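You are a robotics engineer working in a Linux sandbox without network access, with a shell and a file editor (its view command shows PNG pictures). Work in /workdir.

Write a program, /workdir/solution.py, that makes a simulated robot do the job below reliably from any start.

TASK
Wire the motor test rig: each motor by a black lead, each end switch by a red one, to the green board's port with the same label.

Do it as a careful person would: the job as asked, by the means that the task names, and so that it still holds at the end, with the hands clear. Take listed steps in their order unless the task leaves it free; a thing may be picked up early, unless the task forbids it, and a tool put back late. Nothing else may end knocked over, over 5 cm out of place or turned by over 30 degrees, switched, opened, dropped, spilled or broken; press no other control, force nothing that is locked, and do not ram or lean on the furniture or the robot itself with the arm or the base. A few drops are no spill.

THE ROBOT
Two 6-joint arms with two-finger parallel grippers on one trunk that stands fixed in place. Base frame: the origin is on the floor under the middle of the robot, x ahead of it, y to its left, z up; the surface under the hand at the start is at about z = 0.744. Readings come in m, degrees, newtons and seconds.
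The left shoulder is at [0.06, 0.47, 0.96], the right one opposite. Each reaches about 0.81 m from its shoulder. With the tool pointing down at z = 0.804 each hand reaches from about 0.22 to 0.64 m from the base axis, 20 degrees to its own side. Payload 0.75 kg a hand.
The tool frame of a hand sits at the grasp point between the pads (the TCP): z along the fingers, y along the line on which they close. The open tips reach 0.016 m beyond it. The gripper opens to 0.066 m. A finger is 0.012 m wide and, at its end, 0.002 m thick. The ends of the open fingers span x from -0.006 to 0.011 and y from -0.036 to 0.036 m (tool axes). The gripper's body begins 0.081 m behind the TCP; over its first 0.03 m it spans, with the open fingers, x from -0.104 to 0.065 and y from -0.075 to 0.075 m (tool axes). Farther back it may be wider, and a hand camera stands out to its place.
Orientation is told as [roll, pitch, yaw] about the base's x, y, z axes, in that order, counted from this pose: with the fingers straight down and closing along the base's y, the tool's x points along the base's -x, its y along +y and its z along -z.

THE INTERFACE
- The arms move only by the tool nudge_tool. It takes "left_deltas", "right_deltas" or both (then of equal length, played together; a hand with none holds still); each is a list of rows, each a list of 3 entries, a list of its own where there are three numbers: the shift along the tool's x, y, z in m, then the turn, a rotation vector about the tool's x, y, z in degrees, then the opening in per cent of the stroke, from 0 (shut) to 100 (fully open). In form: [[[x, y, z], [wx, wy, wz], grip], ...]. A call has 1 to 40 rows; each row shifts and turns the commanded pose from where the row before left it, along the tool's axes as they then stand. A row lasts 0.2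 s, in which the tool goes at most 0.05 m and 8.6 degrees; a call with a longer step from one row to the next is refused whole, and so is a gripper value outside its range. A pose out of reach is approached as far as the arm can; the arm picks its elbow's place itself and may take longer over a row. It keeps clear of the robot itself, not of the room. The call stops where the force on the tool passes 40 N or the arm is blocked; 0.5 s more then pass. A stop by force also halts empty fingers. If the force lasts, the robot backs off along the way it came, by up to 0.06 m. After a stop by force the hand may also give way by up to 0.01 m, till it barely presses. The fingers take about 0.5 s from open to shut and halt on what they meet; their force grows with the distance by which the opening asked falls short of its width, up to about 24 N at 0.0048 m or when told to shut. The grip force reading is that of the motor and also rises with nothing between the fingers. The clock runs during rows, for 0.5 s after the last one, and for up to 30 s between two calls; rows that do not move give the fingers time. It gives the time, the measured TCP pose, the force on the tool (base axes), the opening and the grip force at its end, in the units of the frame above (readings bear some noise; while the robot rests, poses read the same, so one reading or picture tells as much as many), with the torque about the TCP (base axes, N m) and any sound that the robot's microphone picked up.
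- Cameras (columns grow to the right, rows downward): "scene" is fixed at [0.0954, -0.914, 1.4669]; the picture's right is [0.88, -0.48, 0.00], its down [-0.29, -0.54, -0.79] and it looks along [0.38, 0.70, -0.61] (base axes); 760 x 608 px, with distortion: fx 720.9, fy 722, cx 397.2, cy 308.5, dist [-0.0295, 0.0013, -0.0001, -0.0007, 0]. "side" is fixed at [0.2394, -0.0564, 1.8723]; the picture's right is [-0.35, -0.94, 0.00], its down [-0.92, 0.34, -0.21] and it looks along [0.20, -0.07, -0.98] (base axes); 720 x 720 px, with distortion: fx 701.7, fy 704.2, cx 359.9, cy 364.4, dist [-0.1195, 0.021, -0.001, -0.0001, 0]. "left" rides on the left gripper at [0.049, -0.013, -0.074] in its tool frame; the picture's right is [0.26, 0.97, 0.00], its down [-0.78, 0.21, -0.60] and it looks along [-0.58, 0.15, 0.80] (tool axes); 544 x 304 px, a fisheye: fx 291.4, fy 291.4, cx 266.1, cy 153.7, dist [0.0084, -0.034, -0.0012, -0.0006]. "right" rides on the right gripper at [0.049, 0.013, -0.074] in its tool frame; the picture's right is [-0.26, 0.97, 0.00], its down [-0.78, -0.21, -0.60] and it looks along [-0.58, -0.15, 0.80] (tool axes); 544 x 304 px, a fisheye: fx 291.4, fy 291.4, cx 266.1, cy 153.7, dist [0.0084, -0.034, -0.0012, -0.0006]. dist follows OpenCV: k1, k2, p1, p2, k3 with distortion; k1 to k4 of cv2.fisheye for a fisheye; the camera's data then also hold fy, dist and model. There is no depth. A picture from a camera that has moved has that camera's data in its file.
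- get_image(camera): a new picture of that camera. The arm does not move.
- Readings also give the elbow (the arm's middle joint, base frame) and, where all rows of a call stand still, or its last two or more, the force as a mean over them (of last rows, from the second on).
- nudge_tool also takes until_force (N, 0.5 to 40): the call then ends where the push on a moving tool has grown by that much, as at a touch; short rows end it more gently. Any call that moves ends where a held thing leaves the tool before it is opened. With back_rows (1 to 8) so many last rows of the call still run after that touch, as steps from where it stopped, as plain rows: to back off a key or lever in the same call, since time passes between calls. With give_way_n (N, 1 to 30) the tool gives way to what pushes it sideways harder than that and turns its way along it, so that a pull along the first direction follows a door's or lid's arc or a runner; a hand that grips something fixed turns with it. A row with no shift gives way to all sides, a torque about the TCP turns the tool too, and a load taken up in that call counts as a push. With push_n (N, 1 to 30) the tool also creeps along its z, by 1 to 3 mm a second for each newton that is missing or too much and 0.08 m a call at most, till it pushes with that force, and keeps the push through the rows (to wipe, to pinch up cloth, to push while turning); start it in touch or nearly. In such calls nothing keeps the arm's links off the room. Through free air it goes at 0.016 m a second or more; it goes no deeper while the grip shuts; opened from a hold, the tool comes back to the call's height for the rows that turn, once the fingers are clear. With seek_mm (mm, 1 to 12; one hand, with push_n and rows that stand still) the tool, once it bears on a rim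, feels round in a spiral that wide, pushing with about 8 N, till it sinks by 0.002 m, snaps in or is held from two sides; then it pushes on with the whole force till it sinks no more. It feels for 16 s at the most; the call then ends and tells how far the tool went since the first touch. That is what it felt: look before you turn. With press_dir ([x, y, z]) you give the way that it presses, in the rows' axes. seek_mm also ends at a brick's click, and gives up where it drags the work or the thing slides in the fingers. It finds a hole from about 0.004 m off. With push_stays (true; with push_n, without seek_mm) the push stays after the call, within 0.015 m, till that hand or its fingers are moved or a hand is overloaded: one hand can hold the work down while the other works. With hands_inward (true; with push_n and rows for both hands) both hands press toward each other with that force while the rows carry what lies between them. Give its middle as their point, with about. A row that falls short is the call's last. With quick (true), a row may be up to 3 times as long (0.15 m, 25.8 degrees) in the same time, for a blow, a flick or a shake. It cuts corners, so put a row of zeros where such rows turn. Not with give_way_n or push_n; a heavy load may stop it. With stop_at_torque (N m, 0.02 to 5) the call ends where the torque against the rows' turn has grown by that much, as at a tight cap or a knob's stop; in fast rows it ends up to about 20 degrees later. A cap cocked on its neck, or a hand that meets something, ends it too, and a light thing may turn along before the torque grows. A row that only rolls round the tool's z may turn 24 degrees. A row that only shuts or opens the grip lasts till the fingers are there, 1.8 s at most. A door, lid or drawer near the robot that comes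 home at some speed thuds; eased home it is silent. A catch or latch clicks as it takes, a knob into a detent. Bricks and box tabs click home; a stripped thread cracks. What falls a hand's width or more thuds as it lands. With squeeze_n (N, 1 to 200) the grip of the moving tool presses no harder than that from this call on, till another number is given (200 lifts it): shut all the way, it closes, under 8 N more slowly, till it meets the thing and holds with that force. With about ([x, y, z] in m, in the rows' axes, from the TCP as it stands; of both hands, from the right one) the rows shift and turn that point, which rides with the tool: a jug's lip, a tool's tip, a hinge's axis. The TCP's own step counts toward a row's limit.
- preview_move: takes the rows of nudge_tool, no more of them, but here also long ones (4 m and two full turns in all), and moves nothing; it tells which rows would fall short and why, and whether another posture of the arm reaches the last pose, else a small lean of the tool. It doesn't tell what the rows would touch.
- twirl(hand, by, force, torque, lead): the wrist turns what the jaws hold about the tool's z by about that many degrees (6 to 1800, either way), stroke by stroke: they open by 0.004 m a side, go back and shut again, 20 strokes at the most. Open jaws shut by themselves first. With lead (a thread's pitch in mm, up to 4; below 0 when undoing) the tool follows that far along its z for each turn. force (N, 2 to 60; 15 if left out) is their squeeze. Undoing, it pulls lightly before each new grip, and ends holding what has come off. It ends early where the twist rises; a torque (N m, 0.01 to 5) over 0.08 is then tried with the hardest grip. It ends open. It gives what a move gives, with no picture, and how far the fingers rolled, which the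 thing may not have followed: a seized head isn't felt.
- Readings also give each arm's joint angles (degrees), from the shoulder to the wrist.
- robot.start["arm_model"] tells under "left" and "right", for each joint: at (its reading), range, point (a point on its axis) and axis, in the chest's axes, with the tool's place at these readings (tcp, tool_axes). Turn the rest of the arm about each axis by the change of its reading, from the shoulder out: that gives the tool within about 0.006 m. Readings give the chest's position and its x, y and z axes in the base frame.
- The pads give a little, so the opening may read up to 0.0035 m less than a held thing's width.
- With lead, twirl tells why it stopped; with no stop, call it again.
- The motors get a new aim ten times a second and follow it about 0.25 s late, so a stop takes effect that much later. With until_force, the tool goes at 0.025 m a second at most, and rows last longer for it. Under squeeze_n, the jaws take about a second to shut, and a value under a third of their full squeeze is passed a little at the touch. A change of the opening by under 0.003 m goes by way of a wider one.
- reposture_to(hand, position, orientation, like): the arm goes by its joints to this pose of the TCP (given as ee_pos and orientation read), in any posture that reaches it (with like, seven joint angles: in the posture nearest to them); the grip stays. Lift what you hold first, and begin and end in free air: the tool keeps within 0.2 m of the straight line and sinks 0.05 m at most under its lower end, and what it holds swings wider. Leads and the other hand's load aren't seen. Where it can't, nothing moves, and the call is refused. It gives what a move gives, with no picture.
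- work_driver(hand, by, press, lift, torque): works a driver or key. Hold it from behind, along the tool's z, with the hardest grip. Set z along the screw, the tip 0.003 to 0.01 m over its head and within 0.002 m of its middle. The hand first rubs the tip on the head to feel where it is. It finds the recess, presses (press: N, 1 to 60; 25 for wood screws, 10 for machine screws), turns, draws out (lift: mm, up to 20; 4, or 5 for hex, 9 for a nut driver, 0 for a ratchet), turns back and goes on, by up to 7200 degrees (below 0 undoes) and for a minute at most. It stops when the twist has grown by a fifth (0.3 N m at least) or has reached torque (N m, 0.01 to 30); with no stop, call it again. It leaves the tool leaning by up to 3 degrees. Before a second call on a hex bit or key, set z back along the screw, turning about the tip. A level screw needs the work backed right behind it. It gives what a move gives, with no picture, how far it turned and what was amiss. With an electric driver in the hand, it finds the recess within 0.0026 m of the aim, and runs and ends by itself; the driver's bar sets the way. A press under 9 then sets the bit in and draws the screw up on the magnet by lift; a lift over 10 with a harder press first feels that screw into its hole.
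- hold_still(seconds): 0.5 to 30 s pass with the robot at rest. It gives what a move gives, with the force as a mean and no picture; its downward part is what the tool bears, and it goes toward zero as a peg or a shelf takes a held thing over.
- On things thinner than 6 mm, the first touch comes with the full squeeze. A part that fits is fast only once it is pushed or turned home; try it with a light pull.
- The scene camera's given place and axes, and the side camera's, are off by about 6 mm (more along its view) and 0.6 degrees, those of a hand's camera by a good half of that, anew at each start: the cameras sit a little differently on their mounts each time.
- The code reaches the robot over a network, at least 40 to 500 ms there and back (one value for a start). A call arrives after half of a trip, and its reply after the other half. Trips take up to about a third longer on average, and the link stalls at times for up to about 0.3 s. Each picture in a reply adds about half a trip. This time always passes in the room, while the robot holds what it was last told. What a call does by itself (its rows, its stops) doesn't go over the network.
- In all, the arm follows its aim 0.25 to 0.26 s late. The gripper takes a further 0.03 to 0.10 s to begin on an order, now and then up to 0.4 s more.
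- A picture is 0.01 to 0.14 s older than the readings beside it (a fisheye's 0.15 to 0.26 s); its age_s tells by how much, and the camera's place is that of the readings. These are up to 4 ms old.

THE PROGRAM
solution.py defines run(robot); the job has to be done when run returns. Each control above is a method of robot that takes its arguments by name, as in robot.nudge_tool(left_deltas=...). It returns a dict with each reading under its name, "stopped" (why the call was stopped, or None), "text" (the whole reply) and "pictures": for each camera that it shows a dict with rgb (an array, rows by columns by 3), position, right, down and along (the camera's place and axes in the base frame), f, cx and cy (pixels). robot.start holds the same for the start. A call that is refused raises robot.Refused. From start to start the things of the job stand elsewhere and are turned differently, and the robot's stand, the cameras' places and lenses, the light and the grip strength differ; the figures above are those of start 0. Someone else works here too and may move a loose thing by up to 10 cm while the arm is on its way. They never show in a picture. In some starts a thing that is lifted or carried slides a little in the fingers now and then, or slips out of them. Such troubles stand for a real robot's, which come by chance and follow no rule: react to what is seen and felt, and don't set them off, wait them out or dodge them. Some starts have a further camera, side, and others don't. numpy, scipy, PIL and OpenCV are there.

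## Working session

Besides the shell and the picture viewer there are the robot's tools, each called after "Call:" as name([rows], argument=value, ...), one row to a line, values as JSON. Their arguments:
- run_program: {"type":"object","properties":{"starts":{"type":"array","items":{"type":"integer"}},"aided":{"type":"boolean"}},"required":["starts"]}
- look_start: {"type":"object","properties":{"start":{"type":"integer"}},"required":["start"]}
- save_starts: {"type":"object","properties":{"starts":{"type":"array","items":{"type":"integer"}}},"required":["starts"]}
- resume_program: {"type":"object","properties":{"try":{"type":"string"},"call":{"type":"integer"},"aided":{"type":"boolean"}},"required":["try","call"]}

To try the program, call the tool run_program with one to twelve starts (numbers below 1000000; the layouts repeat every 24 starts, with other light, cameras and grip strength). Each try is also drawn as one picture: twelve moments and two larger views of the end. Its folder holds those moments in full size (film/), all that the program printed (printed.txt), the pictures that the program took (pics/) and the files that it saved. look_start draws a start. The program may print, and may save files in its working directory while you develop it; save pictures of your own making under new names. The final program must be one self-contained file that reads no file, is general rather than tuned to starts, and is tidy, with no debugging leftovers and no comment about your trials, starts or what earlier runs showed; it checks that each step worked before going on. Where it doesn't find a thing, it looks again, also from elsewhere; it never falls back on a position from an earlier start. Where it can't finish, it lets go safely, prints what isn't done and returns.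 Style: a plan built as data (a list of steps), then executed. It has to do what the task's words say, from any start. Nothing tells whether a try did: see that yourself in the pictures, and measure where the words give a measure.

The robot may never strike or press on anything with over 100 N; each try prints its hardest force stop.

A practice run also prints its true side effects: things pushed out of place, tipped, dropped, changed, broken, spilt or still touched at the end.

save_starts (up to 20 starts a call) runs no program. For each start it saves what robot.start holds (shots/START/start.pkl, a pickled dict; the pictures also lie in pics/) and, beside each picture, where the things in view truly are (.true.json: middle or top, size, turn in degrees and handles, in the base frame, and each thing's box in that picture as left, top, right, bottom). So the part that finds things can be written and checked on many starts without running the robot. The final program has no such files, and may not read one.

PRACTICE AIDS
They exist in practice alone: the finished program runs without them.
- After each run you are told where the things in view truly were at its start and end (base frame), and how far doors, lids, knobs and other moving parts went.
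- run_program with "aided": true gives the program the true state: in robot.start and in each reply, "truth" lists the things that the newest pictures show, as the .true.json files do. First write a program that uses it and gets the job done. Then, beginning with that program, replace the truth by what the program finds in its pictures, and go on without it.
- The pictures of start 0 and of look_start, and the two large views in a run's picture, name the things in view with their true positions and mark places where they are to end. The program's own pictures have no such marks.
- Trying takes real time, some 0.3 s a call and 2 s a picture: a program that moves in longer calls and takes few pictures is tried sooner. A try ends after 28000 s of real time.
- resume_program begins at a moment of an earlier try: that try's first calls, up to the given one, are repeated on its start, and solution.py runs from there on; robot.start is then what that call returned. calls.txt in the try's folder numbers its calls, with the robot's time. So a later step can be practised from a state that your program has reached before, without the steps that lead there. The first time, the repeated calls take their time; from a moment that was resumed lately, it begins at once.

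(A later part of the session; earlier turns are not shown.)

```bash
cd /workdir && cat parts/p1_base.py parts/p2_models.py
```

```text
import collections
import contextlib
import functools
import itertools
import math

import cv2
import numpy as np
from scipy.spatial.transform import Rotation

UP = np.array([0.0, 0.0, 1.0])
TABLE_Z = 0.74

def unit(v):
    v = np.asarray(v, float)
    return v / (np.sqrt((v * v).sum(-1, keepdims=True)) + 1e-12)

def cross(a, b):
    a, b = np.asarray(a, float), np.asarray(b, float)
    return a[..., [1, 2, 0]] * b[..., [2, 0, 1]] - a[..., [2, 0, 1]] * b[..., [1, 2, 0]]

def turn(vector):
    return Rotation.from_rotvec(vector).as_matrix()

def about(axis, degrees):
    c, s = math.cos(math.radians(degrees)), math.sin(math.radians(degrees))
    R, i, j = np.eye(3), (axis + 1) % 3, (axis + 2) % 3
    R[i, i], R[i, j], R[j, i], R[j, j] = c, -s, s, c
    return R

def rotvec(R):
    return Rotation.from_matrix(R).as_rotvec()

def wrapped(degrees):
    return (degrees + 180) % 360 - 180

def bearing(v):
    return math.degrees(math.atan2(v[1], v[0]))

def angle(a, b):
    return float(np.degrees(np.arccos(np.clip(unit(a) @ unit(b), -1, 1))))

class Pose:
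    """A rigid frame: rotation R and origin p."""
    def __init__(self, R=np.eye(3), p=(0, 0, 0)):
        self.R, self.p = np.array(R, float), np.array(p, float)
    def __matmul__(self, other):
        return Pose(self.R @ other.R, self(other.p))
    def __call__(self, points):
        return np.asarray(points) @ self.R.T + self.p
    @property
    def inv(self):
        return Pose(self.R.T, -self.p @ self.R)
    def shifted(self, shift):
        return Pose(self.R, self.p + shift)
    def turned(self, R, centre):
        return Pose(R @ self.R, R @ (self.p - centre) + centre)

DOWN = np.diag([-1.0, 1.0, -1.0])
def tool(yaw=0.0, lean=0.0):
    """Tool axes; lean > 0 lowers the hand camera's side."""
    return about(2, yaw) @ about(1, -lean) @ DOWN

# ---------------------------------------------------------------- pictures
class View:
    def __init__(self, picture):
        self.rgb = picture["rgb"]
        self.img = cv2.GaussianBlur(self.rgb.astype(np.float32), (0, 0), 0.7)
        u, _, v = np.linalg.svd(np.column_stack([picture["right"], picture["down"], picture["along"]]))
        self.pose = Pose(u @ v, picture["position"])
        self.f = np.array([picture["f"], picture.get("fy", picture["f"])])
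        self.c = np.array([picture["cx"], picture["cy"]])
        self.k = np.r_[picture.get("dist", []), np.zeros(5)]
        self.fisheye = picture.get("model") == "fisheye"
        self.size = np.array(self.rgb.shape[1::-1])
        self.rim = np.pad(np.zeros(self.size[::-1] - 6, np.float32), 3, constant_values=1)
        if self.fisheye:
            rows, columns = np.indices(self.rim.shape)
            self.rim[np.hypot(columns - self.c[0], rows - self.c[1]) > 1.02 * self.f[0]] = 1
        self.blocked = self.rim

    def project(self, points):
        q, k = (np.asarray(points) - self.pose.p) @ self.pose.R, self.k
        r = np.hypot(q[..., 0], q[..., 1]) + 1e-12
        t = np.arctan2(r, q[..., 2])
        if self.fisheye:
            s = np.minimum(t, 1.15) ** 2
            xy = q[..., :2] * (t * (1 + s * (k[0] + s * (k[1] + s * (k[2] + s * k[3])))) / r)[..., None]
        else:
            xy = q[..., :2] * (np.tan(np.minimum(t, 1.0)) / r)[..., None]
            a, b = xy[..., 0], xy[..., 1]
            s = a * a + b * b
            xy = xy * (1 + s * (k[0] + s * (k[1] + s * k[4])))[..., None] + np.stack(
                [2 * k[2] * a * b + k[3] * (s + 2 * a * a), k[2] * (s + 2 * b * b) + 2 * k[3] * a * b], -1)
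        return xy * self.f + self.c

    def rays(self, uv):
        xy, k = (np.asarray(uv, float) - self.c) / self.f, self.k
        seen = np.linalg.norm(xy, axis=-1) + 1e-12
        t = seen
        for _ in range(10):
            s = t * t
            t = seen / (1 + s * (k[0] + s * (k[1] + (s * (k[2] + s * k[3]) if self.fisheye else 0))))
        t = t if self.fisheye else np.arctan(t)
        return np.concatenate([xy * (np.sin(t) / seen)[..., None], np.cos(t)[..., None]], -1) @ self.pose.R.T

    def on_plane(self, uv, z):
        d = self.rays(uv)
        return self.pose.p + d * ((z - self.pose.p[2]) / np.minimum(d[..., 2], -1e-3))[..., None]

    def sample(self, uv, image=None):
        image = self.img if image is None else image
        m = np.asarray(uv, np.float32)
        out = cv2.remap(image, m.reshape(m.shape[0], -1, 2), None, cv2.INTER_LINEAR, borderMode=cv2.BORDER_REPLICATE)
        return out.reshape(m.shape[:-1] + image.shape[2:])

    def shows(self, uv):
        return self.sample(uv, self.blocked) < 0.01


def across(view, points, tangents, outward):
    """The pixels of edge points and their outward normals in the picture."""
    u = view.project(points)
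    t = view.project(points + 1e-4 * tangents) - u
    n = unit(np.stack([-t[:, 1], t[:, 0]], 1))
    return u, n * np.where(np.sum(n * (view.project(points + 1e-4 * outward) - u), 1) < 0, -1, 1)[:, None]


def find_edges(view, points, tangents, outward, colours, reach):
    """Seeks each model edge across its direction; gives pixel, normal, offset, shown and found."""
    u, n = across(view, points, tangents, outward)
    s = np.arange(-reach - 1.5, reach + 1.51, 0.5)
    profile = view.sample(u[:, None] + s[None, :, None] * n[:, None])
    step, s = profile[:, :-2] - profile[:, 2:], s[1:-1]
    g = np.where(colours.any(1)[:, None], np.einsum("nsc,nc->ns", step, colours), np.linalg.norm(step, axis=2))
    peak = (g[:, 1:-1] >= g[:, :-2]) & (g[:, 1:-1] > g[:, 2:]) & (g[:, 1:-1] > 4)
    score = np.where(peak, np.maximum(g[:, 1:-1], 0) ** 0.4 * np.exp(-0.5 * (s[1:-1] / reach) ** 2), 0)
    i, j = np.arange(len(u)), score.argmax(1) + 1
    a, b, c = g[i, j - 1], g[i, j], g[i, j + 1]
    offset = s[j] + 0.25 * (a - c) / np.minimum(a - 2 * b + c, -1e-6)
    shown = view.shows(u)
    found = shown & peak.any(1)
    return u, n, np.where(found, offset, 0), shown, found


def spread(metres, degrees, axes=np.eye(3)):
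    """The covariance of a pose: shifts along and turns about the given axes."""
    both = np.kron(np.eye(2), axes)
    return both @ np.diag(np.r_[np.ones(3) * metres, np.ones(3) * np.radians(degrees)] ** 2) @ both.T


class Fit:
    """A model's pose fitted to the edges in some pictures, with a prior about the first guess."""
    def __init__(self, views, model, pose, covariance, reaches, centre=None, moved=np.zeros(6)):
        centre, prior = pose.p if centre is None else centre, np.linalg.inv(covariance)
        pose, centre = pose.turned(turn(moved[3:]), centre).shifted(moved[:3]), centre + moved[:3]
        for reach in reaches:
            u, J, offset, shown, found = map(np.concatenate, zip(*[self.measure(view, model, pose, centre, reach) for view in views]))
            step = np.zeros(6)
            for scale in reach * np.array([1, 0.7, 0.5, 0.4, 0.4]):
                w = found / (1 + ((offset - J @ step) / scale) ** 2) ** 2 / max(reach / 2, 1) ** 2
                H = J.T @ (J * w[:, None]) + prior
                step = np.linalg.solve(H, J.T @ (w * offset) - prior @ moved)
            pose = pose.turned(turn(step[3:]), centre).shifted(step[:3])
            centre, moved = centre + step[:3], moved + step
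        self.model, self.pose, self.moved, self.u, self.shown = model, pose, moved, u, shown
        self.good = found & (np.abs(offset - J @ step) < 0.8)
        self.count = int(self.good.sum())
        self.share = self.count / max(shown.sum(), 1)
        self.covariance = np.linalg.inv(H)
        self.strain = float(moved @ prior @ moved)
        self.score = float(np.mean([edge_scores(view, model, pose, np.zeros((1, 3))) for view in views]))

    @staticmethod
    def measure(view, model, pose, centre, reach):
        E = model(pose.inv(view.pose.p))
        P = pose(E[:, :3])
        u, n, offset, shown, found = find_edges(view, P, E[:, 3:6] @ pose.R.T, E[:, 6:9] @ pose.R.T, E[:, 9:12], reach)
        G = np.stack([np.sum((view.project(P + 1e-5 * e) - u) * n, 1) / 1e-5 for e in np.eye(3)], 1)
        return u, np.hstack([G, cross(P - centre, G)]), offset, shown, found


def edge_scores(view, model, pose, shifts):
    """How well the model's edges show in the picture, for each shift of its pose (0 to 1)."""
    E = model(pose.inv(view.pose.p))
    P = pose(E[:, :3])
    _, n = across(view, P, E[:, 3:6] @ pose.R.T, E[:, 6:9] @ pose.R.T)
    u = view.project(P + shifts[:, None])
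    step = view.sample(u - 1.2 * n) - view.sample(u + 1.2 * n)
    g = np.where(E[:, 9:12].any(1), np.einsum("snc,nc->sn", step, E[:, 9:12]), np.linalg.norm(step, axis=2))
    return np.where(view.shows(u), np.maximum(g, 0) / (np.abs(g) + 18), 0.3).mean(1)


def edge(a, b, outward, colour, count, inset=0.05):
    a, b = np.asarray(a, float), np.asarray(b, float)
    E, s = np.empty((count, 12)), inset + (1 - 2 * inset) * (np.arange(count) + 0.5) / count
    E[:, :3], E[:, 3:6], E[:, 6:9], E[:, 9:] = a + s[:, None] * (b - a), unit(b - a), outward, colour
    return E

# ---------------------------------------------------------------- the rig
COLOURS = dict(wood=(190, 150, 90), board=(35, 90, 45), white=(215, 210, 195), red=(180, 50, 40), green=(60, 145, 65),
               blue=(55, 90, 155), yellow=(200, 150, 40), table=(115, 125, 130), dark=(40, 40, 40), grey=(120, 120, 115))
PLANK_Z, BOARD_Z = 0.009, 0.0168
BOARD_PORTS = [(-0.030, y, 0.0276) for y in (0.06, 0.02, -0.02, -0.06)] + [(0.0411, y, 0.0276) for y in (0.05, -0.05)]
PART_PORTS = [(-0.0191, y, 0.0618) for y in (0.285, 0.215, -0.215, -0.285)] + [(-0.025, y, 0.0258) for y in (0.142, -0.142)]
PORTS = np.array(BOARD_PORTS + PART_PORTS)
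WIDE = np.array([1, 1, 1, 1, 0, 0] * 2, bool)
LABELS = np.array([(-0.053, y, BOARD_Z, 0.018, 0.030) for _, y, _ in BOARD_PORTS[:4]]
                  + [(0.0192, y, BOARD_Z, 0.018, 0.056) for _, y, _ in BOARD_PORTS[4:]]
                  + [(-0.057, y, PLANK_Z, 0.018, 0.04 if abs(y) > 0.2 else 0.06) for _, y, _ in PART_PORTS])
LABEL_COLOURS = "red green blue yellow red green red blue green yellow green red".split()
# Boxes standing on the table: middle x, middle y, top z, size x, size y.
SOLIDS = np.array([(0, 0, PLANK_Z, 0.159, 0.659), (0, 0, BOARD_Z, 0.135, 0.19)]
                  + [(*p, 0.019, 0.022 if wide else 0.019) for p, wide in zip(PORTS, WIDE)]
                  + [(-0.007, y, 0.025, 0.015, 0.015) for _, y, _ in BOARD_PORTS[:4]]
                  + [box for _, y, _ in PART_PORTS[:4] for box in ((-0.009, y, 0.051, 0.044, 0.043), (0.014, y, 0.056, 0.004, 0.05), (0.027, y, 0.038, 0.024, 0.015))]
                  + [(0.009, y, 0.019, 0.02, 0.022) for _, y, _ in PART_PORTS[4:]])

def outline(x, y, z, a, b, inside, outside, counts):
    colour = unit(np.subtract(COLOURS[inside], COLOURS[outside]))
    corners = [np.array([x + i * a / 2, y + j * b / 2, z]) for i, j in ((1, 1), (-1, 1), (-1, -1), (1, -1))]
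    return np.vstack([edge(corners[i], corners[(i + 1) % 4], out, colour, counts[i % 2])
                      for i, out in enumerate(((0, 1, 0), (-1, 0, 0), (0, -1, 0), (1, 0, 0)))])

def rig_edges():
    parts = [outline(0, 0, PLANK_Z, 0.1588, 0.6586, "wood", "table", (16, 70)), outline(0, 0, BOARD_Z, 0.135, 0.1898, "board", "wood", (16, 24))]
    for i, (port, wide) in enumerate(zip(PORTS, WIDE)):
        parts.append(outline(*port, 0.019, 0.022 if wide else 0.019, "white", "grey", (5, 6)))
        parts.append(outline(*port, 0.0065, 0.0137 if wide else 0.0096, "dark", "white", (2, 4)))
        parts.append(outline(*LABELS[i], LABEL_COLOURS[i], "board" if i < 6 else "wood", (4, 8)))
    parts += [outline(-0.013, y, 0.011, 0.055, 0.038, "red", "wood", (10, 5)) for _, y, _ in PART_PORTS[4:]]
    return np.vstack(parts)

RIG_EDGES = rig_edges()

def unhidden(points, eye, solids=SOLIDS):
    half = np.column_stack([solids[:, 3:] / 2 - 5e-4, solids[:, 2] - 5e-4])
    middle = np.column_stack([solids[:, :2], np.zeros(len(solids))])
    d = (eye - points)[:, None] + 1e-12
    a, b = (middle - half - points[:, None]) / d, (middle + half - points[:, None]) / d
    return ~(np.maximum(a, b).min(-1) > np.maximum(np.minimum(a, b).max(-1), 0)).any(1)

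def rig_heights():
    heights = np.zeros((200, 700))
    for x, y, z, a, b in SOLIDS[np.argsort(SOLIDS[:, 2])] * 1000:
        heights[round(x - a / 2) + 100:round(x + a / 2) + 100, round(y - b / 2) + 350:round(y + b / 2) + 350] = z / 1000
    return heights

HEIGHTS = rig_heights()

def floor_height(points):
    """The height of the rig, or 0 for the table, under points in the rig's frame."""
    return HEIGHTS[np.clip(points[..., 0] * 1000 + 100, 0, 199).astype(int), np.clip(points[..., 1] * 1000 + 350, 0, 699).astype(int)]

def rig_model(eye):
    return RIG_EDGES[unhidden(RIG_EDGES[:, :3], eye)]

# ---------------------------------------------------------------- plugs
THICK, BODY, NOSE = 0.011, 0.0197, 0.0073
LEAD_RADIUS, ROUND = 0.0018, 0.001
WARM, DARKER = unit([1.0, 0.6, 0.25]), -unit([0.2, 1.0, 1.0])

class PlugShape:
    """A plug as it lies, flat or on its edge: origin at the shoulder, x up, y across, z along the nose.

    Wide plugs belong to the black leads. Called with an eye's place, it gives the edges seen from there."""
    def __init__(self, wide, on_edge):
        self.wide, self.on_edge = wide, on_edge
        sizes = np.array([(THICK, 0.017), (0.005, 0.012)] if wide else [(THICK, 0.013), (0.005, 0.0082)])
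        (self.thick, self.width), self.nose_size = sizes[:, ::-1] if on_edge else sizes
        signs = np.array([(a, b, c) for a in (-1, 1) for b in (-1, 1) for c in (-1, 1)])
        self.half, self.middle = np.array([self.thick, self.width, BODY]) / 2, np.array([0, 0, -BODY / 2])
        self.body = signs * (self.half - ROUND) + self.middle
        self.nose = np.vstack([np.column_stack([signs[::2, :2] * (self.nose_size / 2 - inset), np.full(4, z)])
                               for inset, z in ((0, 0), (0, NOSE - 0.0015), (0.001, NOSE))])
        self.points = np.vstack([self.body, self.nose])
        self.top = np.array([(self.thick / 2, y, z) for y in np.linspace(-0.4, 0.4, 4) * self.width for z in np.linspace(-0.018, -0.002, 5)])

    def __call__(self, eye):
        distance = np.linalg.norm(eye)
        step = 0.08 if distance > 0.2 else 0.025
        return self.edges(*unit(np.round(eye / distance / step)) * math.exp(round(math.log(distance) / (4 * step)) * 4 * step))

    @functools.cache
    def edges(self, *eye):
        eye = np.array(eye)
        ahead = unit(-eye)
        side = unit(cross(ahead, [0.3, 0.5, 0.8]))
        basis = np.column_stack([side, cross(ahead, side)]) * np.linalg.norm(eye)
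        flat = lambda P: (P - eye) @ basis / ((P - eye) @ ahead)[..., None]
        body, nose = [V[cv2.convexHull((1000 * flat(V)).astype(np.float32), returnPoints=False)[:, 0]] for V in (self.body, self.nose)]

        def beyond(part, E):
            rim = flat(part)
            normal = unit((np.roll(rim, -1, 0) - rim)[:, ::-1] * [1, -1])
            normal *= np.sign(np.sum(normal * (rim - rim.mean(0)), 1))[:, None]
            return E[np.sum((flat(E[:, :3])[:, None] - rim) * normal, 2).max(1) > 0.0004 + ROUND]

        out = []
        for own, other in ((body, nose), (nose, body)):
            lengths = np.linalg.norm(flat(own) - flat(np.roll(own, -1, 0)), axis=1)
            for a, b, length in zip(own, np.roll(own, -1, 0), lengths):
                if length > 0.0013:
                    outward = unit(cross(b - a, a - eye))
                    outward *= np.sign(outward @ (a - own.mean(0)))
                    colour, rim = WARM * (max(a[2], b[2]) > -BODY / 2), outward * ROUND * (own is body)
                    E = edge(a + rim, b + rim, outward, colour, int(length / 0.0012), 0.0)
                    out.append(beyond(other, E) if own is nose or eye[2] > 0 else E)
        facing = np.sign(eye - self.middle) * (np.abs(eye - self.middle) - self.half > 0.14 * np.linalg.norm(eye))
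        for i, j, k in ((0, 1, 2), (0, 2, 1), (1, 2, 0)):
            if facing[i] and facing[j]:
                along = np.eye(3)[k] * self.half[k]
                corner = self.middle + (self.half - 0.3 * ROUND) * facing * (1 - np.eye(3)[k])
                out.append(edge(corner - along, corner + along, np.eye(3)[i], np.zeros(3), int(self.half[k] / 0.0007), 0.08))
        root, near = np.array([0, 0, -BODY]), unit(eye * [1, 1, 0])
        for s in (1, -1):
            side = s * cross(near, UP)
            E = edge(root + side * LEAD_RADIUS, root + side * LEAD_RADIUS - 0.005 * UP, side, DARKER, 5)
            out.append(E if eye[2] < -BODY else beyond(body, E))
        if eye[2] < -BODY:
            out.append(edge(*(root + LEAD_RADIUS * (0.95 * near + s * 0.5 * side) for s in (1, -1)), near, DARKER, 8))
        return np.vstack(out)

SHAPES = {(wide, on_edge): PlugShape(wide, on_edge) for wide in (True, False) for on_edge in (False, True)}


def lying(heading):
    """Axes of a plug that lies flat with its nose along the heading (radians)."""
    nose = np.array([np.cos(heading), np.sin(heading), 0])
    return np.column_stack([UP, cross(nose, UP), nose])


def seek_plug(view, shape, guesses, shifts, covariance, reaches):
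    """The best fit of a plug, begun from the most promising of these poses, each at its best shift."""
    found = []
    for pose in guesses:
        scores = edge_scores(view, shape, pose, shifts)
        found.append((scores.max(), pose.shifted(shifts[scores.argmax()])))
    fits = [Fit([view], shape, pose, covariance, reaches, pose([0, 0, -0.01])) for _, pose in sorted(found, key=lambda f: -f[0])[:3]]
    return max(fits, key=lambda fit: fit.score)


def plug_in_hand(view, shape, guess, slide, swing):
    """Seeks the held plug round a guess in the tool's frame, slid and swung by up to so much."""
    view.blocked = view.rim
    steps = np.arange(-slide, slide + 1e-4, 0.0006)
    shifts = np.array([(x, 0, z) for x in steps for z in steps]) @ view.tool.R.T
    guesses = [view.tool @ guess.turned(about(1, a), PINCH) for a in np.arange(-swing, swing + 1, 4)]
    return seek_plug(view, shape, guesses, shifts, spread([0.001, 0.0004, 0.001], [1.5, 4, 1.5], view.tool.R), (3, 2, 2))


def plug_at_rest(view, shape, guess, within):
    """Seeks a lying plug round a guess: as it was thought to lie, else rolled over or tilted."""
    shifts, middle = plane_grid(-within, within, -within, within, 0, 0.0009).reshape(-1, 3), guess([0, 0, -0.01])
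    other, fits = SHAPES[shape.wide, not shape.on_edge], []
    for model, doubt in ((shape, 0), (other, 0.03)):
        guesses = [guess.turned(about(2, a), middle).shifted((model.thick - shape.thick) / 2 * UP) for a in np.arange(-1, 1.1, 0.5) * within * 1300]
        fits.append((seek_plug(view, model, guesses, shifts, spread([0.0015, 0.002, 0.002], [6, 5, 5], guess.R), (6, 4, 3, 2, 2)), doubt))
        if fits[0][0].score > 0.8:
            break
    if max(fit.score for fit, _ in fits) < 0.65:
        guesses = [guess.turned(guess.R @ about(1, a) @ about(2, b) @ guess.R.T, middle).shifted(0.00015 * max(abs(a), abs(b)) * UP)
                   for a in (-35, -18, 0, 18, 35) for b in (-25, 0, 25)]
        fits += [(seek_plug(view, model, guesses, shifts, spread(0.003, 10), (8, 6, 4, 3, 2, 2)), 0.04) for model in (shape, other)]
    return max(fits, key=lambda entry: entry[0].score - entry[1])[0]
```

```bash
cd /workdir && cat parts/p3_arm.py
```

```text
# ---------------------------------------------------------------- arms
SIDES = ("left", "right")
SHOULDERS = {"left": np.array([0.06, 0.47, 0.96]), "right": np.array([0.06, -0.47, 0.96])}
UPPER, FORE, HAND = 0.3059, 0.3, 0.2
FLANGE = np.array([[0, 0, 1.0], [0, 1, 0], [-1, 0, 0]])
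PINCH = np.array([0.004, 0.0, 0.016])
STROKE = 0.066

def joints_of(side, pose):
    w = pose.p - HAND * pose.R[:, 2] - SHOULDERS[side]
    d, azimuth = np.linalg.norm(w), np.degrees(np.arctan2(w[1], w[0]))
    rise = np.degrees(np.arcsin(w[2] / d))
    upper = rise + np.degrees(np.arccos(np.clip((UPPER ** 2 + d * d - FORE ** 2) / (2 * UPPER * d), -1, 1)))
    fore = rise - np.degrees(np.arccos(np.clip((FORE ** 2 + d * d - UPPER ** 2) / (2 * FORE * d), -1, 1)))
    M = (about(2, azimuth) @ about(1, -fore)).T @ pose.R @ FLANGE.T
    wrist = np.degrees([np.arctan2(M[1, 0], -M[2, 0]), np.arccos(np.clip(M[0, 0], -1, 1)), np.arctan2(M[0, 1], M[0, 2])])
    return np.r_[azimuth, -upper, upper - fore, wrist]

def pose_of(side, q):
    A = about(2, q[0]) @ about(1, q[1])
    B = A @ about(1, q[2])
    R = B @ about(0, q[3]) @ about(1, q[4]) @ about(0, q[5]) @ FLANGE
    return Pose(R, SHOULDERS[side] + UPPER * A[:, 0] + FORE * B[:, 0] + HAND * R[:, 2])

def stretch(side, pose):
    return float(np.linalg.norm(pose.p - HAND * pose.R[:, 2] - SHOULDERS[side]))

def yaw_of(side, pose):
    """The hand's yaw, counted along the way that the wrist's range lets it turn from 0."""
    q = joints_of(side, pose)
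    rough = q[0] - q[5] - q[3] * math.cos(math.radians(q[4]))
    return rough + wrapped(math.degrees(math.atan2(-pose.R[0, 1], pose.R[1, 1])) - rough)

def within_reach(side, pose, twist=75):
    """Whether the arm takes this pose with its wrist bent and its forearm twisted by no more than so much."""
    if not 0.15 < stretch(side, pose) < 0.594:
        return False
    q = joints_of(side, pose)
    return abs(q[3]) < twist and 12 < q[4] < 120 and abs(q[5]) < 166

def finger_edges(opening):
    y, dark = opening / 2, -unit([1, 1, 1])
    one = np.vstack([edge((-0.0006, y, 0.016), (-0.0188, y + 0.005, -0.034), (0, -1, 0), dark, 25, 0.02),
                     edge((-0.0006, y, 0.016), (0.0089, y, 0.016), (0, -1, 0), dark, 8),
                     edge((0.0089, y + 0.0033, 0.016), (0.0169, y + 0.0204, -0.024), (0.7, 0.7, 0), dark, 25, 0.02)])
    return np.vstack([one, one * ([1, -1, 1] * 3 + [1, 1, 1])])

FINGER_PARTS = [np.array(part) / 1000 for part in (
    [(-0.6, 0, 16), (8.9, 0, 16), (8.9, 3.3, 16), (-0.6, 3.3, 16), (-24, 6.5, -48), (22, 6.5, -48), (22, 30, -48), (-24, 30, -48)],
    [(x, y, z) for x, z in ((22, -40), (29, -46), (30, -56), (10, -62)) for y in (5, 33)],
    [(x, y, z) for x in (-30, 20) for y in (7, 45) for z in (-55, -62)])]


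class Calibration:
    """A Kalman filter over the rig's place and the errors of both arms, fed by pictures of the rig.

    Each arm has six joint offsets, a tilt and a shift of its base, and a turn of its hand."""
    ARM = np.r_[0.7, 0.8, 0.8, 2.2, 2.2, 2.5, 0.7, 0.7, 0.002, 0.002, 0.002, 0.3, 0.3, 0.3]
    SLOTS = {"left": slice(3, 17), "right": slice(17, 31)}

    def __init__(self, x, y, yaw):
        self.scale = np.r_[0.012, 0.012, 1.0, self.ARM, self.ARM]
        self.x, self.P = np.r_[x, y, yaw, np.zeros(28)], np.diag(self.scale ** 2)

    def rig(self, x=None):
        x = self.x if x is None else x
        return Pose(about(2, x[2]), (x[0], x[1], TABLE_Z))

    def errors(self, side, x):
        e = x[self.SLOTS[side]]
        base = Pose().turned(about(0, e[6]) @ about(1, e[7]), SHOULDERS[side]).shifted(e[8:11])
        return base, e[:6], Pose().turned(turn(np.radians(e[11:])), PINCH)

    def true(self, side, read, x=None):
        base, offsets, hand = self.errors(side, self.x if x is None else x)
        return base @ pose_of(side, joints_of(side, read) + offsets) @ hand

    def joints(self, side, true):
        base, offsets, hand = self.errors(side, self.x)
        return joints_of(side, base.inv @ true @ hand.inv) - offsets

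    def observe(self, side, read, view, learn=True):
        """Fits the rig in a hand's picture; gives the fit, or None where the rig isn't made out."""
        rig, centre, J = self.rig(), view.tool(PINCH), np.zeros((6, len(self.x)))
        for i in np.r_[0:3, self.SLOTS[side]]:
            x = self.x + 0.01 * self.scale[i] * np.eye(len(self.x))[i]
            change = view.tool @ self.true(side, read, x).inv @ self.rig(x) @ rig.inv
            J[:, i] = np.r_[change(centre) - centre, rotvec(change.R)] / (0.01 * self.scale[i])
        S = J @ self.P @ J.T + spread(0.0008, 0.25)
        unsure = np.sqrt(np.trace(S[:3, :3])) > 0.005
        guesses = [np.zeros(6)] + (list(np.random.default_rng(0).normal(size=(12, 6)) @ np.linalg.cholesky(S).T) if unsure else [])
        best = None
        for guess in guesses:
            fit = Fit([view], rig_model, rig, S, (20, 14, 10, 8, 5, 3, 2, 2) if unsure else (8, 6, 4, 3, 2, 2), centre, guess)
            best = fit if best is None or fit.count > best.count else best
            if best.share > 0.85:
                break
        if best.share < 0.55 or best.count < (150 if unsure else 25) or best.strain > 60:
            return None
        if learn:
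            gain = self.P @ J.T @ np.linalg.inv(S)
            self.x, self.P = self.x + gain @ best.moved, self.P - gain @ (S - best.covariance) @ gain.T
        return best


class Arm:
    """One arm with its camera. Poses are true ones; only aim and read are in the motors' terms."""
    SLACK = np.array([[0.25, -0.35, -0.1, 0.05, 0.15, 0.15], [-0.2, -1.1, -0.7, -0.3, -0.15, -0.15]])

    def __init__(self, robot, side, calibration):
        self.robot, self.side, self.calibration, self.heard = robot, side, calibration, ""
        self.note(robot.start)
        self.aim, self.adrift, self.grip, self.slack = self.read, True, 100.0, self.SLACK.copy()
        s = 1 if side == "right" else -1
        u, _, v = np.linalg.svd(np.array([[-0.2553 * s, -0.777, -0.5755], [0.9669, -0.205 * s, -0.152 * s], [0, -0.595, 0.8036]]))
        self.told_mount = self.mount = Pose(u @ v, (0.049, 0.013 * s, -0.074))

    def note(self, reply):
        self.reply, self.heard = reply, self.heard + str(reply.get("heard") or "")
        R = Rotation.from_euler("xyz", reply[self.side + "_orientation"], degrees=True).as_matrix() @ DOWN
        self.read = Pose(R, reply[self.side + "_ee_pos"])
        self.opening, self.force = reply[self.side + "_opening"], np.array(reply[self.side + "_wrist_force"])

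    @property
    def pose(self):
        return self.calibration.true(self.side, self.read)

    @property
    def goal(self):
        return self.calibration.true(self.side, self.aim)

    def look(self, learn=True):
        """A picture, placed by the rig where that shows."""
        view = View(self.robot.get_image(camera=self.side)["pictures"][self.side])
        self.read = view.pose @ self.told_mount.inv
        view.pose, view.fingers = self.mount, np.zeros(view.blocked.shape, np.uint8)
        for s in (1, -1):
            for part in FINGER_PARTS:
                P = (part + [0, self.opening / 2, 0]) * [1, s, 1]
                P = np.vstack([(P[:, None] * k + P * (1 - k)).reshape(-1, 3) for k in (0.25, 0.5)])
                cv2.fillConvexPoly(view.fingers, cv2.convexHull(np.round(view.project(P)).astype(np.int32)), 1)
        view.blocked = np.maximum(view.rim, cv2.dilate(view.fingers, np.ones((5, 5))))
        view.tool = self.pose
        view.pose = view.tool @ self.mount
        view.rig = self.calibration.observe(self.side, self.read, view, learn)
        if view.rig:
            view.tool = self.calibration.rig() @ view.rig.pose.inv @ view.tool
            view.pose = view.tool @ self.mount
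        return view

    def find_mount(self, picture):
        """Finds the camera's place on the hand from the open fingers."""
        view, edges = View(picture), finger_edges(self.opening)
        view.pose = self.told_mount
        fit = Fit([view], lambda eye: edges, Pose(), spread(0.003, 0.25), (20, 20, 14, 10, 8, 5, 3, 2, 2), view.pose.p)
        if fit.share > 0.75:
            self.mount = fit.pose.inv @ view.pose
        return fit

    def send(self, rows, **options):
        for i in range(0, len(rows), 40):
            self.note(self.robot.nudge_tool(**{self.side + "_deltas": rows[i:i + 40]}, **options))
            if self.reply["stopped"]:
                self.aim, self.adrift = self.read, True
                return False
        if "push_n" in options:
            self.aim, self.adrift = self.read, True
        return True

    def anchor(self):
        """After a push or a stop the motors' aim is unknown: sets it anew, in free air."""
        if self.adrift:
            aim = pose_of(self.side, joints_of(self.side, self.read) + self.SLACK.mean(0))
            self.note(self.robot.reposture_to(
                hand=self.side, position=aim.p.tolist(), like=self.reply[self.side + "_joint angles"],
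                orientation=Rotation.from_matrix(aim.R @ DOWN).as_euler("xyz", degrees=True).tolist()))
            self.aim, self.adrift = aim, False

    def between(self, a, b, count):
        """Poses from a to b along a straight line, the wrist rolling within its range."""
        shares = np.arange(1, count + 1) / count
        poses = [Pose(a.R @ turn(s * rotvec(a.R.T @ b.R)), a.p + s * (b.p - a.p)) for s in shares]
        first, last = joints_of(self.side, a)[5], joints_of(self.side, b)[5]
        if abs(last - first) > 60:
            swing = unit(cross(a.R[:, 2], b.R[:, 2])) * np.radians(angle(a.R[:, 2], b.R[:, 2]))
            for i, s in enumerate(shares):
                pose = Pose(turn(s * swing) @ a.R, poses[i].p)
                poses[i] = Pose(pose.R @ about(2, first + s * (last - first) - joints_of(self.side, pose)[5]), pose.p)
        return poses

    def rows(self, aims, step, sweep):
        rows = []
        for aim in aims:
            count = max(1, int(np.ceil(np.linalg.norm(aim.p - self.aim.p) / step)))
            while True:
                poses = [self.aim] + self.between(self.aim, aim, count)
                steps = [a.inv @ b for a, b in zip(poses, poses[1:])]
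                widest = max(np.degrees(np.linalg.norm(rotvec(s.R))) for s in steps)
                if widest <= sweep or count > 120:
                    break
                count = max(count + 1, int(count * widest / sweep))
            rows += [[s.p.tolist(), np.degrees(rotvec(s.R)).tolist(), self.grip] for s in steps]
            self.aim = aim
        return rows

    def resting(self, count):
        return [[[0, 0, 0], [0, 0, 0], self.grip]] * count

    def drive(self, aims, step=0.04, sweep=8.0, rest=0, gap=None, **options):
        if gap is not None:
            self.grip = float(np.clip(100 * gap / STROKE, 0, 100))
        return self.send(self.rows(aims, step, sweep) + self.resting(rest), **options)

    def go(self, *goals, **options):
        lead = self.SLACK.mean(0)
        return self.drive([pose_of(self.side, self.calibration.joints(self.side, goal) + lead) for goal in goals], **options)

    def shift(self, *shifts, **options):
        """Moves the aim by these steps in the base's axes."""
        return self.drive([self.aim.shifted(s) for s in np.cumsum(shifts, 0)], **options)

    def settle(self, goal, within=0.0015, tries=4, point=PINCH, step=0.012):
        """Brings the hand to the goal, aiming each joint past it by its friction."""
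        want = self.calibration.joints(self.side, goal)
        for _ in range(tries):
            now = joints_of(self.side, self.read)
            way = np.where(np.abs(want - now) > 0.09, np.sign(want - now), 0)
            lead = np.where(way == 0, self.slack.mean(0), np.where(way > 0, *self.slack))
            aim = np.where(way == 0, now, want) + lead
            taut = self.rows([pose_of(self.side, now + lead)], 0.02, 6)
            if not self.send(taut + self.rows([pose_of(self.side, aim)], step, 4) + self.resting(1)):
                return False
            reached = joints_of(self.side, self.read)
            stuck = (reached - now) * way < 0.05
            for row, sign in enumerate((1, -1)):
                self.slack[row] += (way == sign) * np.where(stuck, 0.25 * sign, 0.7 * (aim - reached - self.slack[row]))
            self.slack = np.clip(self.slack, self.SLACK - [[0.5], [1.2]], self.SLACK + [[1.0], [0.5]])
            if np.all(np.abs(self.pose(point) - goal(point)) < within):
                break
        return True
```

```bash
cd /workdir && cat parts/p4_find.py parts/p5_leads.py
```

```text
# ---------------------------------------------------------------- finding things
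def plane_grid(x0, x1, y0, y1, z, step):
    x, y = np.meshgrid(np.arange(x0, x1, step), np.arange(y0, y1, step), indexing="ij")
    return np.stack([x, y, np.full_like(x, z)], -1)


def locate_rig(views):
    """Seeks a wooden plank with a green middle on the table; gives x, y, yaw and a score."""
    step, half = 0.004, np.array([0.2, 0.4])
    grid = plane_grid(-0.05, 0.9, -1.1, 1.1, TABLE_Z + 0.012, step)
    maps, weight = np.zeros(grid.shape[:2] + (2,), np.float32), np.ones(grid.shape[:2], np.float32)
    for view in views:
        u = view.project(grid)
        r, g, b = np.moveaxis(view.sample(u), -1, 0)
        total = r + g + b + 10
        wood = np.clip(((r - b) / total - 0.13) / 0.05, -1, 1)
        green = np.clip(((g - np.maximum(r, b)) / total - 0.05) / 0.04, -1, 1)
        seen = view.shows(u) & ((total > 170) | (green > 0.5))
        maps += np.stack([wood, green], -1) * seen[..., None]
        weight += seen
    maps /= weight[..., None]
    best = (0, 0, 0, -1)
    for yaw in np.arange(-30, 30.1, 1.5):
        x, y, _ = np.moveaxis(np.abs(plane_grid(-half[0], half[0], -half[1], half[1], 0, step) @ about(2, yaw)), -1, 0)
        within = lambda a, b: ((x < a) & (y < b)).astype(np.float32)
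        board, plank = within(0.067, 0.095), within(0.08, 0.33)
        template = np.stack([2 * plank - within(0.11, 0.36) - 2 * board, 2 * board - within(0.09, 0.125)], -1)
        scores = cv2.matchTemplate(maps, template, cv2.TM_CCORR) / np.abs(template).sum()
        i, j = np.unravel_index(scores.argmax(), scores.shape)
        if scores[i, j] > best[3]:
            best = (*(grid[i, j, :2] + half), yaw, scores[i, j])
    return best


def label_hue(views, rig, label):
    """The hue of a label, as a point on the unit circle."""
    x, y, z, a, b = label
    points, total = plane_grid(x - 0.35 * a, x + 0.35 * a, y - 0.42 * b, y + 0.42 * b, z, 0.001).reshape(-1, 3), 0
    for view in views:
        u = view.project(rig(points))
        colours = view.sample(u)[view.shows(u) & unhidden(points + 0.001 * UP, rig.inv(view.pose.p))]
        total += np.sum(colours @ np.exp(2j * np.pi * np.arange(3) / 3))
    return total / (abs(total) + 1e-9)


def match_labels(views, rig):
    """The pairs of a part's port and the board's port whose labels agree; None where they aren't made out."""
    hues, links = np.array([label_hue(views, rig, label) for label in LABELS]), []
    for wide in (False, True):
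        ports = np.flatnonzero(WIDE == wide).tolist()
        board, parts = ports[:len(ports) // 2], ports[len(ports) // 2:]
        order = min(itertools.permutations(board), key=lambda order: np.abs(hues[parts] - hues[list(order)]).sum())
        links += zip(parts, order)
    return links if all(abs(hues[a]) > 0.5 and abs(hues[a] - hues[b]) < 0.4 for a, b in links) else None



def slot_lightness(view, rig, port):
    """How light a port's slot looks beside its rim, about 1 with a plug in it; None where the view doesn't tell."""
    half = 0.0057 if WIDE[port] else 0.0037
    slot = rig(PORTS[port] + plane_grid(-0.002, 0.0021, -half, half, 0, 0.001).reshape(-1, 3))
    rim = rig(PORTS[port] + [(x, y, 0) for x in (-0.0065, 0.0065) for y in np.linspace(-0.006, 0.006, 7)])
    if angle(view.pose.p - slot[0], UP) > 39 or not view.shows(view.project(np.vstack([slot, rim]))).all():
        return None
    slot, rim = (np.percentile(view.sample(view.project(points)).min(-1), (25, 75)) for points in (slot, rim))
    return slot[1] / rim[1] if rim[0] > 0.7 * rim[1] or slot[1] > 0.8 * rim[1] else None


def find_wall(views, rig):
    """How far beyond the rig's middle the table ends at the wall."""
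    grid = plane_grid(0.12, 0.5, -0.45, 0.45, 0, 0.002)[:, ::5]
    steps = []
    for view in views:
        u = view.project(rig(grid))
        colour = np.where(view.shows(u)[..., None], np.log(view.sample(u) + 10), np.nan)
        hue = colour - colour.mean(-1, keepdims=True)
        steps.append(hue[6:] - hue[:-6])
    steps = np.concatenate(steps, 1)
    seen = np.isfinite(steps[..., 0])
    size = np.array([np.linalg.norm(np.median(s[ok], 0)) if ok.sum() > 20 else 0 for s, ok in zip(steps, seen)])
    size = np.convolve(size, np.ones(5) / 5, "same")
    return float(grid[size.argmax() + 3, 0, 0])


def cover_rig(view, rig, filled):
    """Marks where the picture shows the rig's parts and the plugs that are in their ports."""
    cover = np.zeros(view.blocked.shape, np.uint8)
    for x, y, z, a, b in list(SOLIDS[2:]) + [(*PORTS[i, :2], PORTS[i, 2] + BODY, 0.013, 0.019) for i in filled]:
        corners = [(x + i * a / 2, y + j * b / 2, h) for i in (-1, 1) for j in (-1, 1) for h in (PLANK_Z, z)]
        cv2.fillConvexPoly(cover, cv2.convexHull(np.round(view.project(rig(corners))).astype(np.int32)), 1)
    return cv2.dilate(cover, np.ones((3, 3))).astype(np.float32)


class Plug:
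    """A loose plug, with its lead's line and the plug or the port at the other end where these are known."""
    def __init__(self, pose, shape, score=0.0):
        self.pose, self.shape, self.score, self.wide = pose, shape, score, shape.wide
        self.mate, self.tether, self.lead = None, None, np.zeros((0, 3))

    @property
    def middle(self):
        return self.pose([0, 0, -BODY / 2])

    @property
    def root(self):
        return self.pose([0, 0, -BODY])


def finely(line, step=0.001):
    """Points at even steps along a line."""
    run = np.r_[0, np.cumsum(np.linalg.norm(np.diff(line, axis=0), axis=1))]
    return np.column_stack([np.interp(np.arange(0, run[-1], step), run, axis) for axis in line.T])


def gaps_between(line, other):
    """How far each point of a line is from another line, seen from above."""
    return np.linalg.norm(line[:, None, :2] - other[:, :2], axis=2).min(1)


def break_in(view, lead, point):
    """How much a lead's look changes near a point: little where it lies on top, much where it is crossed."""
    line = finely(lead, 0.0005) * [1, 1, 0] + point[2] * UP
    at = np.linalg.norm(line - point, axis=1).argmin()
    part = np.arange(max(at - 56, 3), min(at + 57, len(line) - 3))
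    s = (part - at) / 56
    smooth = np.polynomial.polynomial.polyval(s, np.polynomial.polynomial.polyfit(s, line[part], 2)).T
    sideways, offsets = cross(unit(np.gradient(smooth, axis=0)), UP), np.arange(-40, 41) * 0.00025
    u = view.project(smooth[:, None] + offsets[:, None] * sideways[:, None])
    strip, shown = np.log(view.sample(u) + 10), view.shows(u[:, 40])
    if shown.mean() < 0.7:
        return np.nan
    band = np.clip((np.abs(np.arange(-11, 12)) - 7.0) / 1.5, -0.6, 1)
    likeness = cv2.filter2D(strip[..., 1], -1, (band - band.mean())[None])
    bends = np.array(list(itertools.product(range(-12, 13), range(-12, 13, 2), range(-8, 9, 2))))
    courses = np.round(40 + bends @ [s ** 0, s, s * s]).astype(int)
    rows = np.arange(len(s))
    course = courses[(likeness[rows, courses].mean(1) - 0.002 * np.abs(bends).sum(1)).argmax()]
    colour = cv2.blur(cv2.blur(strip, (5, 1))[rows, course], (1, 3))[shown]
    change = (colour - np.median(colour[np.abs(s[shown]) > 0.4], 0))[np.abs(s[shown]) < 0.5]
    return float(np.max(np.abs(change[:, 0] - change[:, 1]) + np.maximum(-change.mean(1), 0), initial=0))


class Survey:
    """The loose plugs and their leads, as some pictures of the table show them."""
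    STEP, LENGTH = 0.008, {True: 0.336, False: 0.306}

    def __init__(self, views, rig, wall, filled):
        self.views, self.rig, self.wall, self.plugs, self.close_views = views, rig, wall, [], []
        for view in views:
            view.cover = cover_rig(view, rig, filled)
            red, green = view.img[..., 0], view.img[..., 1]
            around = cv2.morphologyEx(green, cv2.MORPH_CLOSE, cv2.getStructuringElement(cv2.MORPH_ELLIPSE, (11, 11)))
            dark, ruddy = (around - green) / (around + 20), np.clip(((red - green) / (red + green + 10) - 0.1) / 0.08, 0, 1)
            view.leads = {True: dark * (1 - ruddy), False: dark * ruddy}
        points, white = self.whiteness()
        tried = np.zeros((0, 3))
        for _ in range(2):
            soft = cv2.GaussianBlur(white, (0, 0), 2.0)
            peaks = (soft > 0.13) & (soft == cv2.dilate(soft, np.ones((7, 7))))
            spots = points[peaks][np.argsort(-soft[peaks] * np.where(rig.inv(points[peaks])[:, 0] < 0.02, 0.5, 1))]
            spots = [spot for spot in spots if np.linalg.norm(tried - spot, axis=1).min(initial=1) > 0.003][:24]
            tried = np.vstack([tried] + spots)
            for plug in sorted(filter(None, map(self.plug_at, spots)), key=lambda plug: -plug.score):
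                if plug.score > 0.64 and all(np.linalg.norm(plug.middle - other.middle) > 0.0115 for other in self.plugs):
                    self.plugs.append(plug)
                    _, y, z = np.moveaxis(plug.pose.inv(points), -1, 0)
                    white[(np.abs(y) < plug.shape.width / 2 + 0.003) & (z > -BODY - 0.003) & (z < NOSE + 0.003)] = 0

    def whiteness(self):
        """A map of the table that shows where something solid is lighter than its ground."""
        grid = plane_grid(-0.14, self.wall - 0.005, -0.7, 0.7, 0.008, 0.002)
        grid[..., 2] += np.minimum(floor_height(grid), PLANK_Z)
        points, white = self.rig(grid), np.zeros(grid.shape[:2], np.float32)
        for view in self.views:
            u = view.project(points)
            shown = view.shows(u) & (np.linalg.norm(points - view.pose.p, axis=-1) < 0.6)
            if shown.any():
                light = view.sample(u).min(-1)
                ground = cv2.medianBlur(np.where(shown, light, np.median(light[shown])).astype(np.uint8), 35)
                ratio = np.clip(light / (ground + 1.0) - 1, 0, 0.6) * shown * (view.sample(u, view.cover) < 0.5)
                white = np.maximum(white, cv2.morphologyEx(ratio.astype(np.float32), cv2.MORPH_OPEN, cv2.getStructuringElement(cv2.MORPH_ELLIPSE, (5, 5))))
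        return points, white

    def lead_sign(self, points, wide):
        """From -1 where the pictures show no lead of that colour at the points to 1 where they do."""
        total, count = np.zeros(len(points)), np.zeros(len(points))
        for view in self.views:
            if view.shows(view.project(points[::max(len(points) // 60, 1)])).any():
                u, away = view.project(points), points - view.pose.p
                weight = view.shows(u) * (view.sample(u, view.cover) < 0.5) / np.einsum("ij,ij->i", away, away) ** 2
                total += weight * np.clip(view.sample(u, view.leads[wide]) / 0.2 - 1, -1, 1)
                count += weight
        return total / (count + 1)

    def best_views(self, point):
        star = np.array([(1, 0, 0), (-1, 0, 0), (0, 1, 0), (0, -1, 0), (0, 0, 0)])
        shares = [view.shows(view.project(point + 0.014 * star)).mean() - np.linalg.norm(point - view.pose.p) for view in self.views]
        return [self.views[i] for i in np.argsort(shares)[::-1][:2] if shares[i] > max(shares) - 0.15]

    def plug_at(self, spot):
        """The plug that explains a white spot best, or None."""
        views = self.best_views(spot)
        light = views[0].sample(views[0].project(spot + plane_grid(-0.002, 0.0021, -0.002, 0.0021, 0, 0.001))).min(-1)
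        if np.percentile(light, 10) < 0.65 * light.max():
            return None
        spot = np.r_[spot[:2], TABLE_Z + min(floor_height(self.rig.inv(spot)), BOARD_Z)]
        headings, guesses = np.radians(np.arange(0, 360, 10)), []
        tails = spot + 0.005 * UP - np.arange(0.015, 0.034, 0.002)[:, None] * np.array([lying(h)[:, 2] for h in headings])[:, None]
        shifts = plane_grid(-0.006, 0.0061, -0.006, 0.0061, 0, 0.0015).reshape(-1, 3)
        for wide in (True, False):
            signs = self.lead_sign(tails.reshape(-1, 3), wide).reshape(len(headings), -1).mean(1)
            leads = [i for i in np.argsort(-signs) if signs[i] > -0.6 and signs[i] >= max(signs[i - 1], signs[(i + 1) % 36])]
            for i, off, on_edge in itertools.product(leads[:4], (-0.3, 0, 0.3), {False, wide}):
                shape, R = SHAPES[wide, on_edge], lying(headings[i] + off)
                pose = Pose(R, spot + R @ [shape.thick / 2, 0, 0.008])
                scores = np.mean([edge_scores(view, shape, pose, shifts) for view in views], 0)
                guesses.append((scores.max(), shape, pose.shifted(shifts[scores.argmax()])))
        plugs = []
        for _, shape, pose in sorted(guesses, key=lambda guess: -guess[0])[:4]:
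            fit = Fit(views, shape, pose, spread([0.001, 0.002, 0.002], [10, 3, 3], pose.R), (3, 2, 2), pose([0, 0, -0.008]))
            stubs = [fit.pose([(-0.1 * s, bend * s, -BODY - s) for s in np.arange(0.004, 0.021, 0.002)]) for bend in np.arange(-0.3, 0.31, 0.1)]
            stub = self.lead_sign(np.vstack(stubs), shape.wide).reshape(len(stubs), -1).mean(1).max()
            top = np.median(views[0].sample(views[0].project(fit.pose(shape.top))), 0)
            plugs.append(Plug(fit.pose, shape, fit.score + 0.08 * stub - 0.03 * shape.on_edge - 2 * max(0.78 - top.min() / top.max(), 0)))
        return max(plugs, key=lambda plug: plug.score, default=None)

    def trace(self, plug, port=None):
        """Follows a plug's lead over its length, towards a port if one is given; gives ways and their scores."""
        length = self.LENGTH[plug.wide] - (self.STEP if port is None else 0.045)
        count = int(round(length / self.STEP))
        step, to_rig = length / count, self.rig.inv
        ways, heads, scores = to_rig(plug.root)[None, None], -(to_rig.R @ plug.pose.R[:, 2])[None], np.zeros(1)
        bends = np.array([(a, b) for a in (-0.36, -0.2, -0.08, 0, 0.08, 0.2, 0.36) for b in (-0.25, 0, 0.25)])
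        for left in step * np.arange(count)[::-1]:
            sides = unit(cross(heads, UP) + 1e-6)
            turned = unit(heads[:, None] + bends[:, :1] * sides[:, None] + bends[:, 1:] * cross(sides, heads)[:, None]).reshape(-1, 3)
            parent = np.repeat(np.arange(len(heads)), len(bends))
            last = ways[parent, -1]
            points = last + step * turned
            floor = np.minimum(floor_height(points), np.minimum(last[:, 2] + 0.002, BOARD_Z)) + LEAD_RADIUS
            points[:, 2] = np.maximum(points[:, 2], floor)
            turned = unit(points - last)
            aloft = np.minimum((points[:, 2] - floor) / 0.015, 1) * (0.5 if port is None or left > 0.22 else 0.05)
            gained = scores[parent] - aloft - 5 * np.sum((turned - heads[parent]) ** 2, 1)
            short = np.zeros(len(points))
            if port is not None:
                short = np.maximum(np.linalg.norm(points - PORTS[port] - (BODY + 0.035) * UP, axis=1) - 0.9 * left - 0.015, 0) / 0.003
            order = np.argsort(short - gained)
            _, first = np.unique(np.round(points[order] / [0.0015, 0.0015, 0.003]) @ [1, 1e3, 1e6], return_index=True)
            keep = order[first]
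            probes = self.rig(np.vstack([points[keep], (points[keep] + last[keep]) / 2]))
            gained[keep] += self.lead_sign(probes, plug.wide).reshape(2, -1).mean(0)
            keep = keep[np.argsort((short - gained)[keep])[:200]]
            ways, heads, scores = np.concatenate([ways[parent[keep]], points[keep, None]], 1), turned[keep], gained[keep]
        return self.rig(ways), heads @ self.rig.R.T, scores - short[keep]

    def pair(self, wide, tethers, bystanders):
        """Pairs the plugs of one kind by their leads, with each other and with the ports that hold a lead's one end.

        Each such port comes with the way along the rig that its lead should take. A plug that lies
        where one of another lead lay before is believed to hang on a port only if its lead shows well."""
        plugs = [plug for plug in self.plugs if plug.wide == wide]
        links, alone, ways = np.full((len(plugs),) * 2, -99.0), np.zeros(len(plugs)), {}
        for i, plug in enumerate(plugs):
            lines, heads, scores = self.trace(plug)
            alone[i], plug.lead = max(scores.max() / 2 - 6, 0), lines[scores.argmax()]
            for j, other in enumerate(plugs):
                miss = other.pose.inv(lines[:, -1]) + [0, 0, BODY + self.STEP]
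                closed = scores - np.linalg.norm(miss / [0.004, 0.002, 0.003], axis=1) - 10 * (1 - heads @ other.pose.R[:, 2])
                links[i, j], ways[i, j] = closed.max(), lines[closed.argmax()]
        both = 0.75 * np.maximum(links, links.T) + 0.25 * np.minimum(links, links.T)

        @functools.cache
        def match(rest):
            if not rest:
                return 0.0, []
            i, options = rest[0], []
            for j in rest:
                score, pairs = match(tuple(k for k in rest if k not in (i, j)))
                options.append((score + alone[i], pairs) if i == j else (score + both[i, j], pairs + [(i, j)]))
            return max(options)

        hung = {(port, None): (-7, None) for port in tethers}
        for port, (i, plug) in itertools.product(tethers, enumerate(plugs)):
            if np.linalg.norm(plug.root - self.rig(PORTS[port])) < self.LENGTH[wide] + 0.02:
                lines, _, scores = self.trace(plug, port)
                doubt = 12 * any(np.linalg.norm(plug.middle - spot) < 0.008 for spot in bystanders)
                doubt += 2 * (tethers[port] * (self.rig.inv(plug.middle)[1] - PORTS[port, 1]) < 0)
                hung[port, i] = max(scores.max() / 2, alone[i]) + 0.05 * scores.max() - doubt, lines[scores.argmax()]
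        choices = itertools.product(*([i for other, i in hung if other == port] for port in tethers))
        choices = [choice for choice in choices if all(i is None or choice.count(i) == 1 for i in choice)]
        rest = lambda choice: match(tuple(i for i in range(len(plugs)) if i not in choice))
        choice = max(choices, key=lambda choice: rest(choice)[0] + sum(hung[key][0] for key in zip(tethers, choice)))
        for port, i in zip(tethers, choice):
            if i is not None:
                plugs[i].tether, plugs[i].lead = port, hung[port, i][1]
        for pair in rest(choice)[1]:
            for i, j in (pair, pair[::-1]):
                plugs[i].mate, plugs[i].lead = plugs[j], ways[i, j] if links[i, j] >= links[j, i] else ways[j, i][::-1]

    def hanging_on(self, port):
        return next((plug for plug in self.plugs if plug.tether == port), None)

    def leads(self):
        """One plug of each lead that is loose at both ends."""
        return [plug for i, plug in enumerate(self.plugs) if plug.mate not in self.plugs[:i] and plug.tether is None]

    def crossings(self, plug):
        """Where a plug's lead meets another loose one: the point and a plug of that one."""
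        line = finely(plug.lead)
        for other in self.leads():
            if other not in (plug, plug.mate):
                gaps = gaps_between(line, finely(other.lead))
                for _ in range(3):
                    if gaps.min() < 0.002:
                        point = np.r_[line[gaps.argmin(), :2], TABLE_Z + 0.005]
                        gaps[np.linalg.norm((line - point)[:, :2], axis=1) < 0.06] = 1
                        yield point, other

    def plugs_on(self, plug):
        """The plugs of other loose leads that lie on this plug's lead."""
        for other in self.plugs:
            if other not in (plug, plug.mate) and other.tether is None:
                _, y, z = other.pose.inv(finely(plug.lead)).T
                if np.any((np.abs(y) < other.shape.width / 2 - 0.002) & (z > -BODY) & (z < 0.003)):
                    yield other
```

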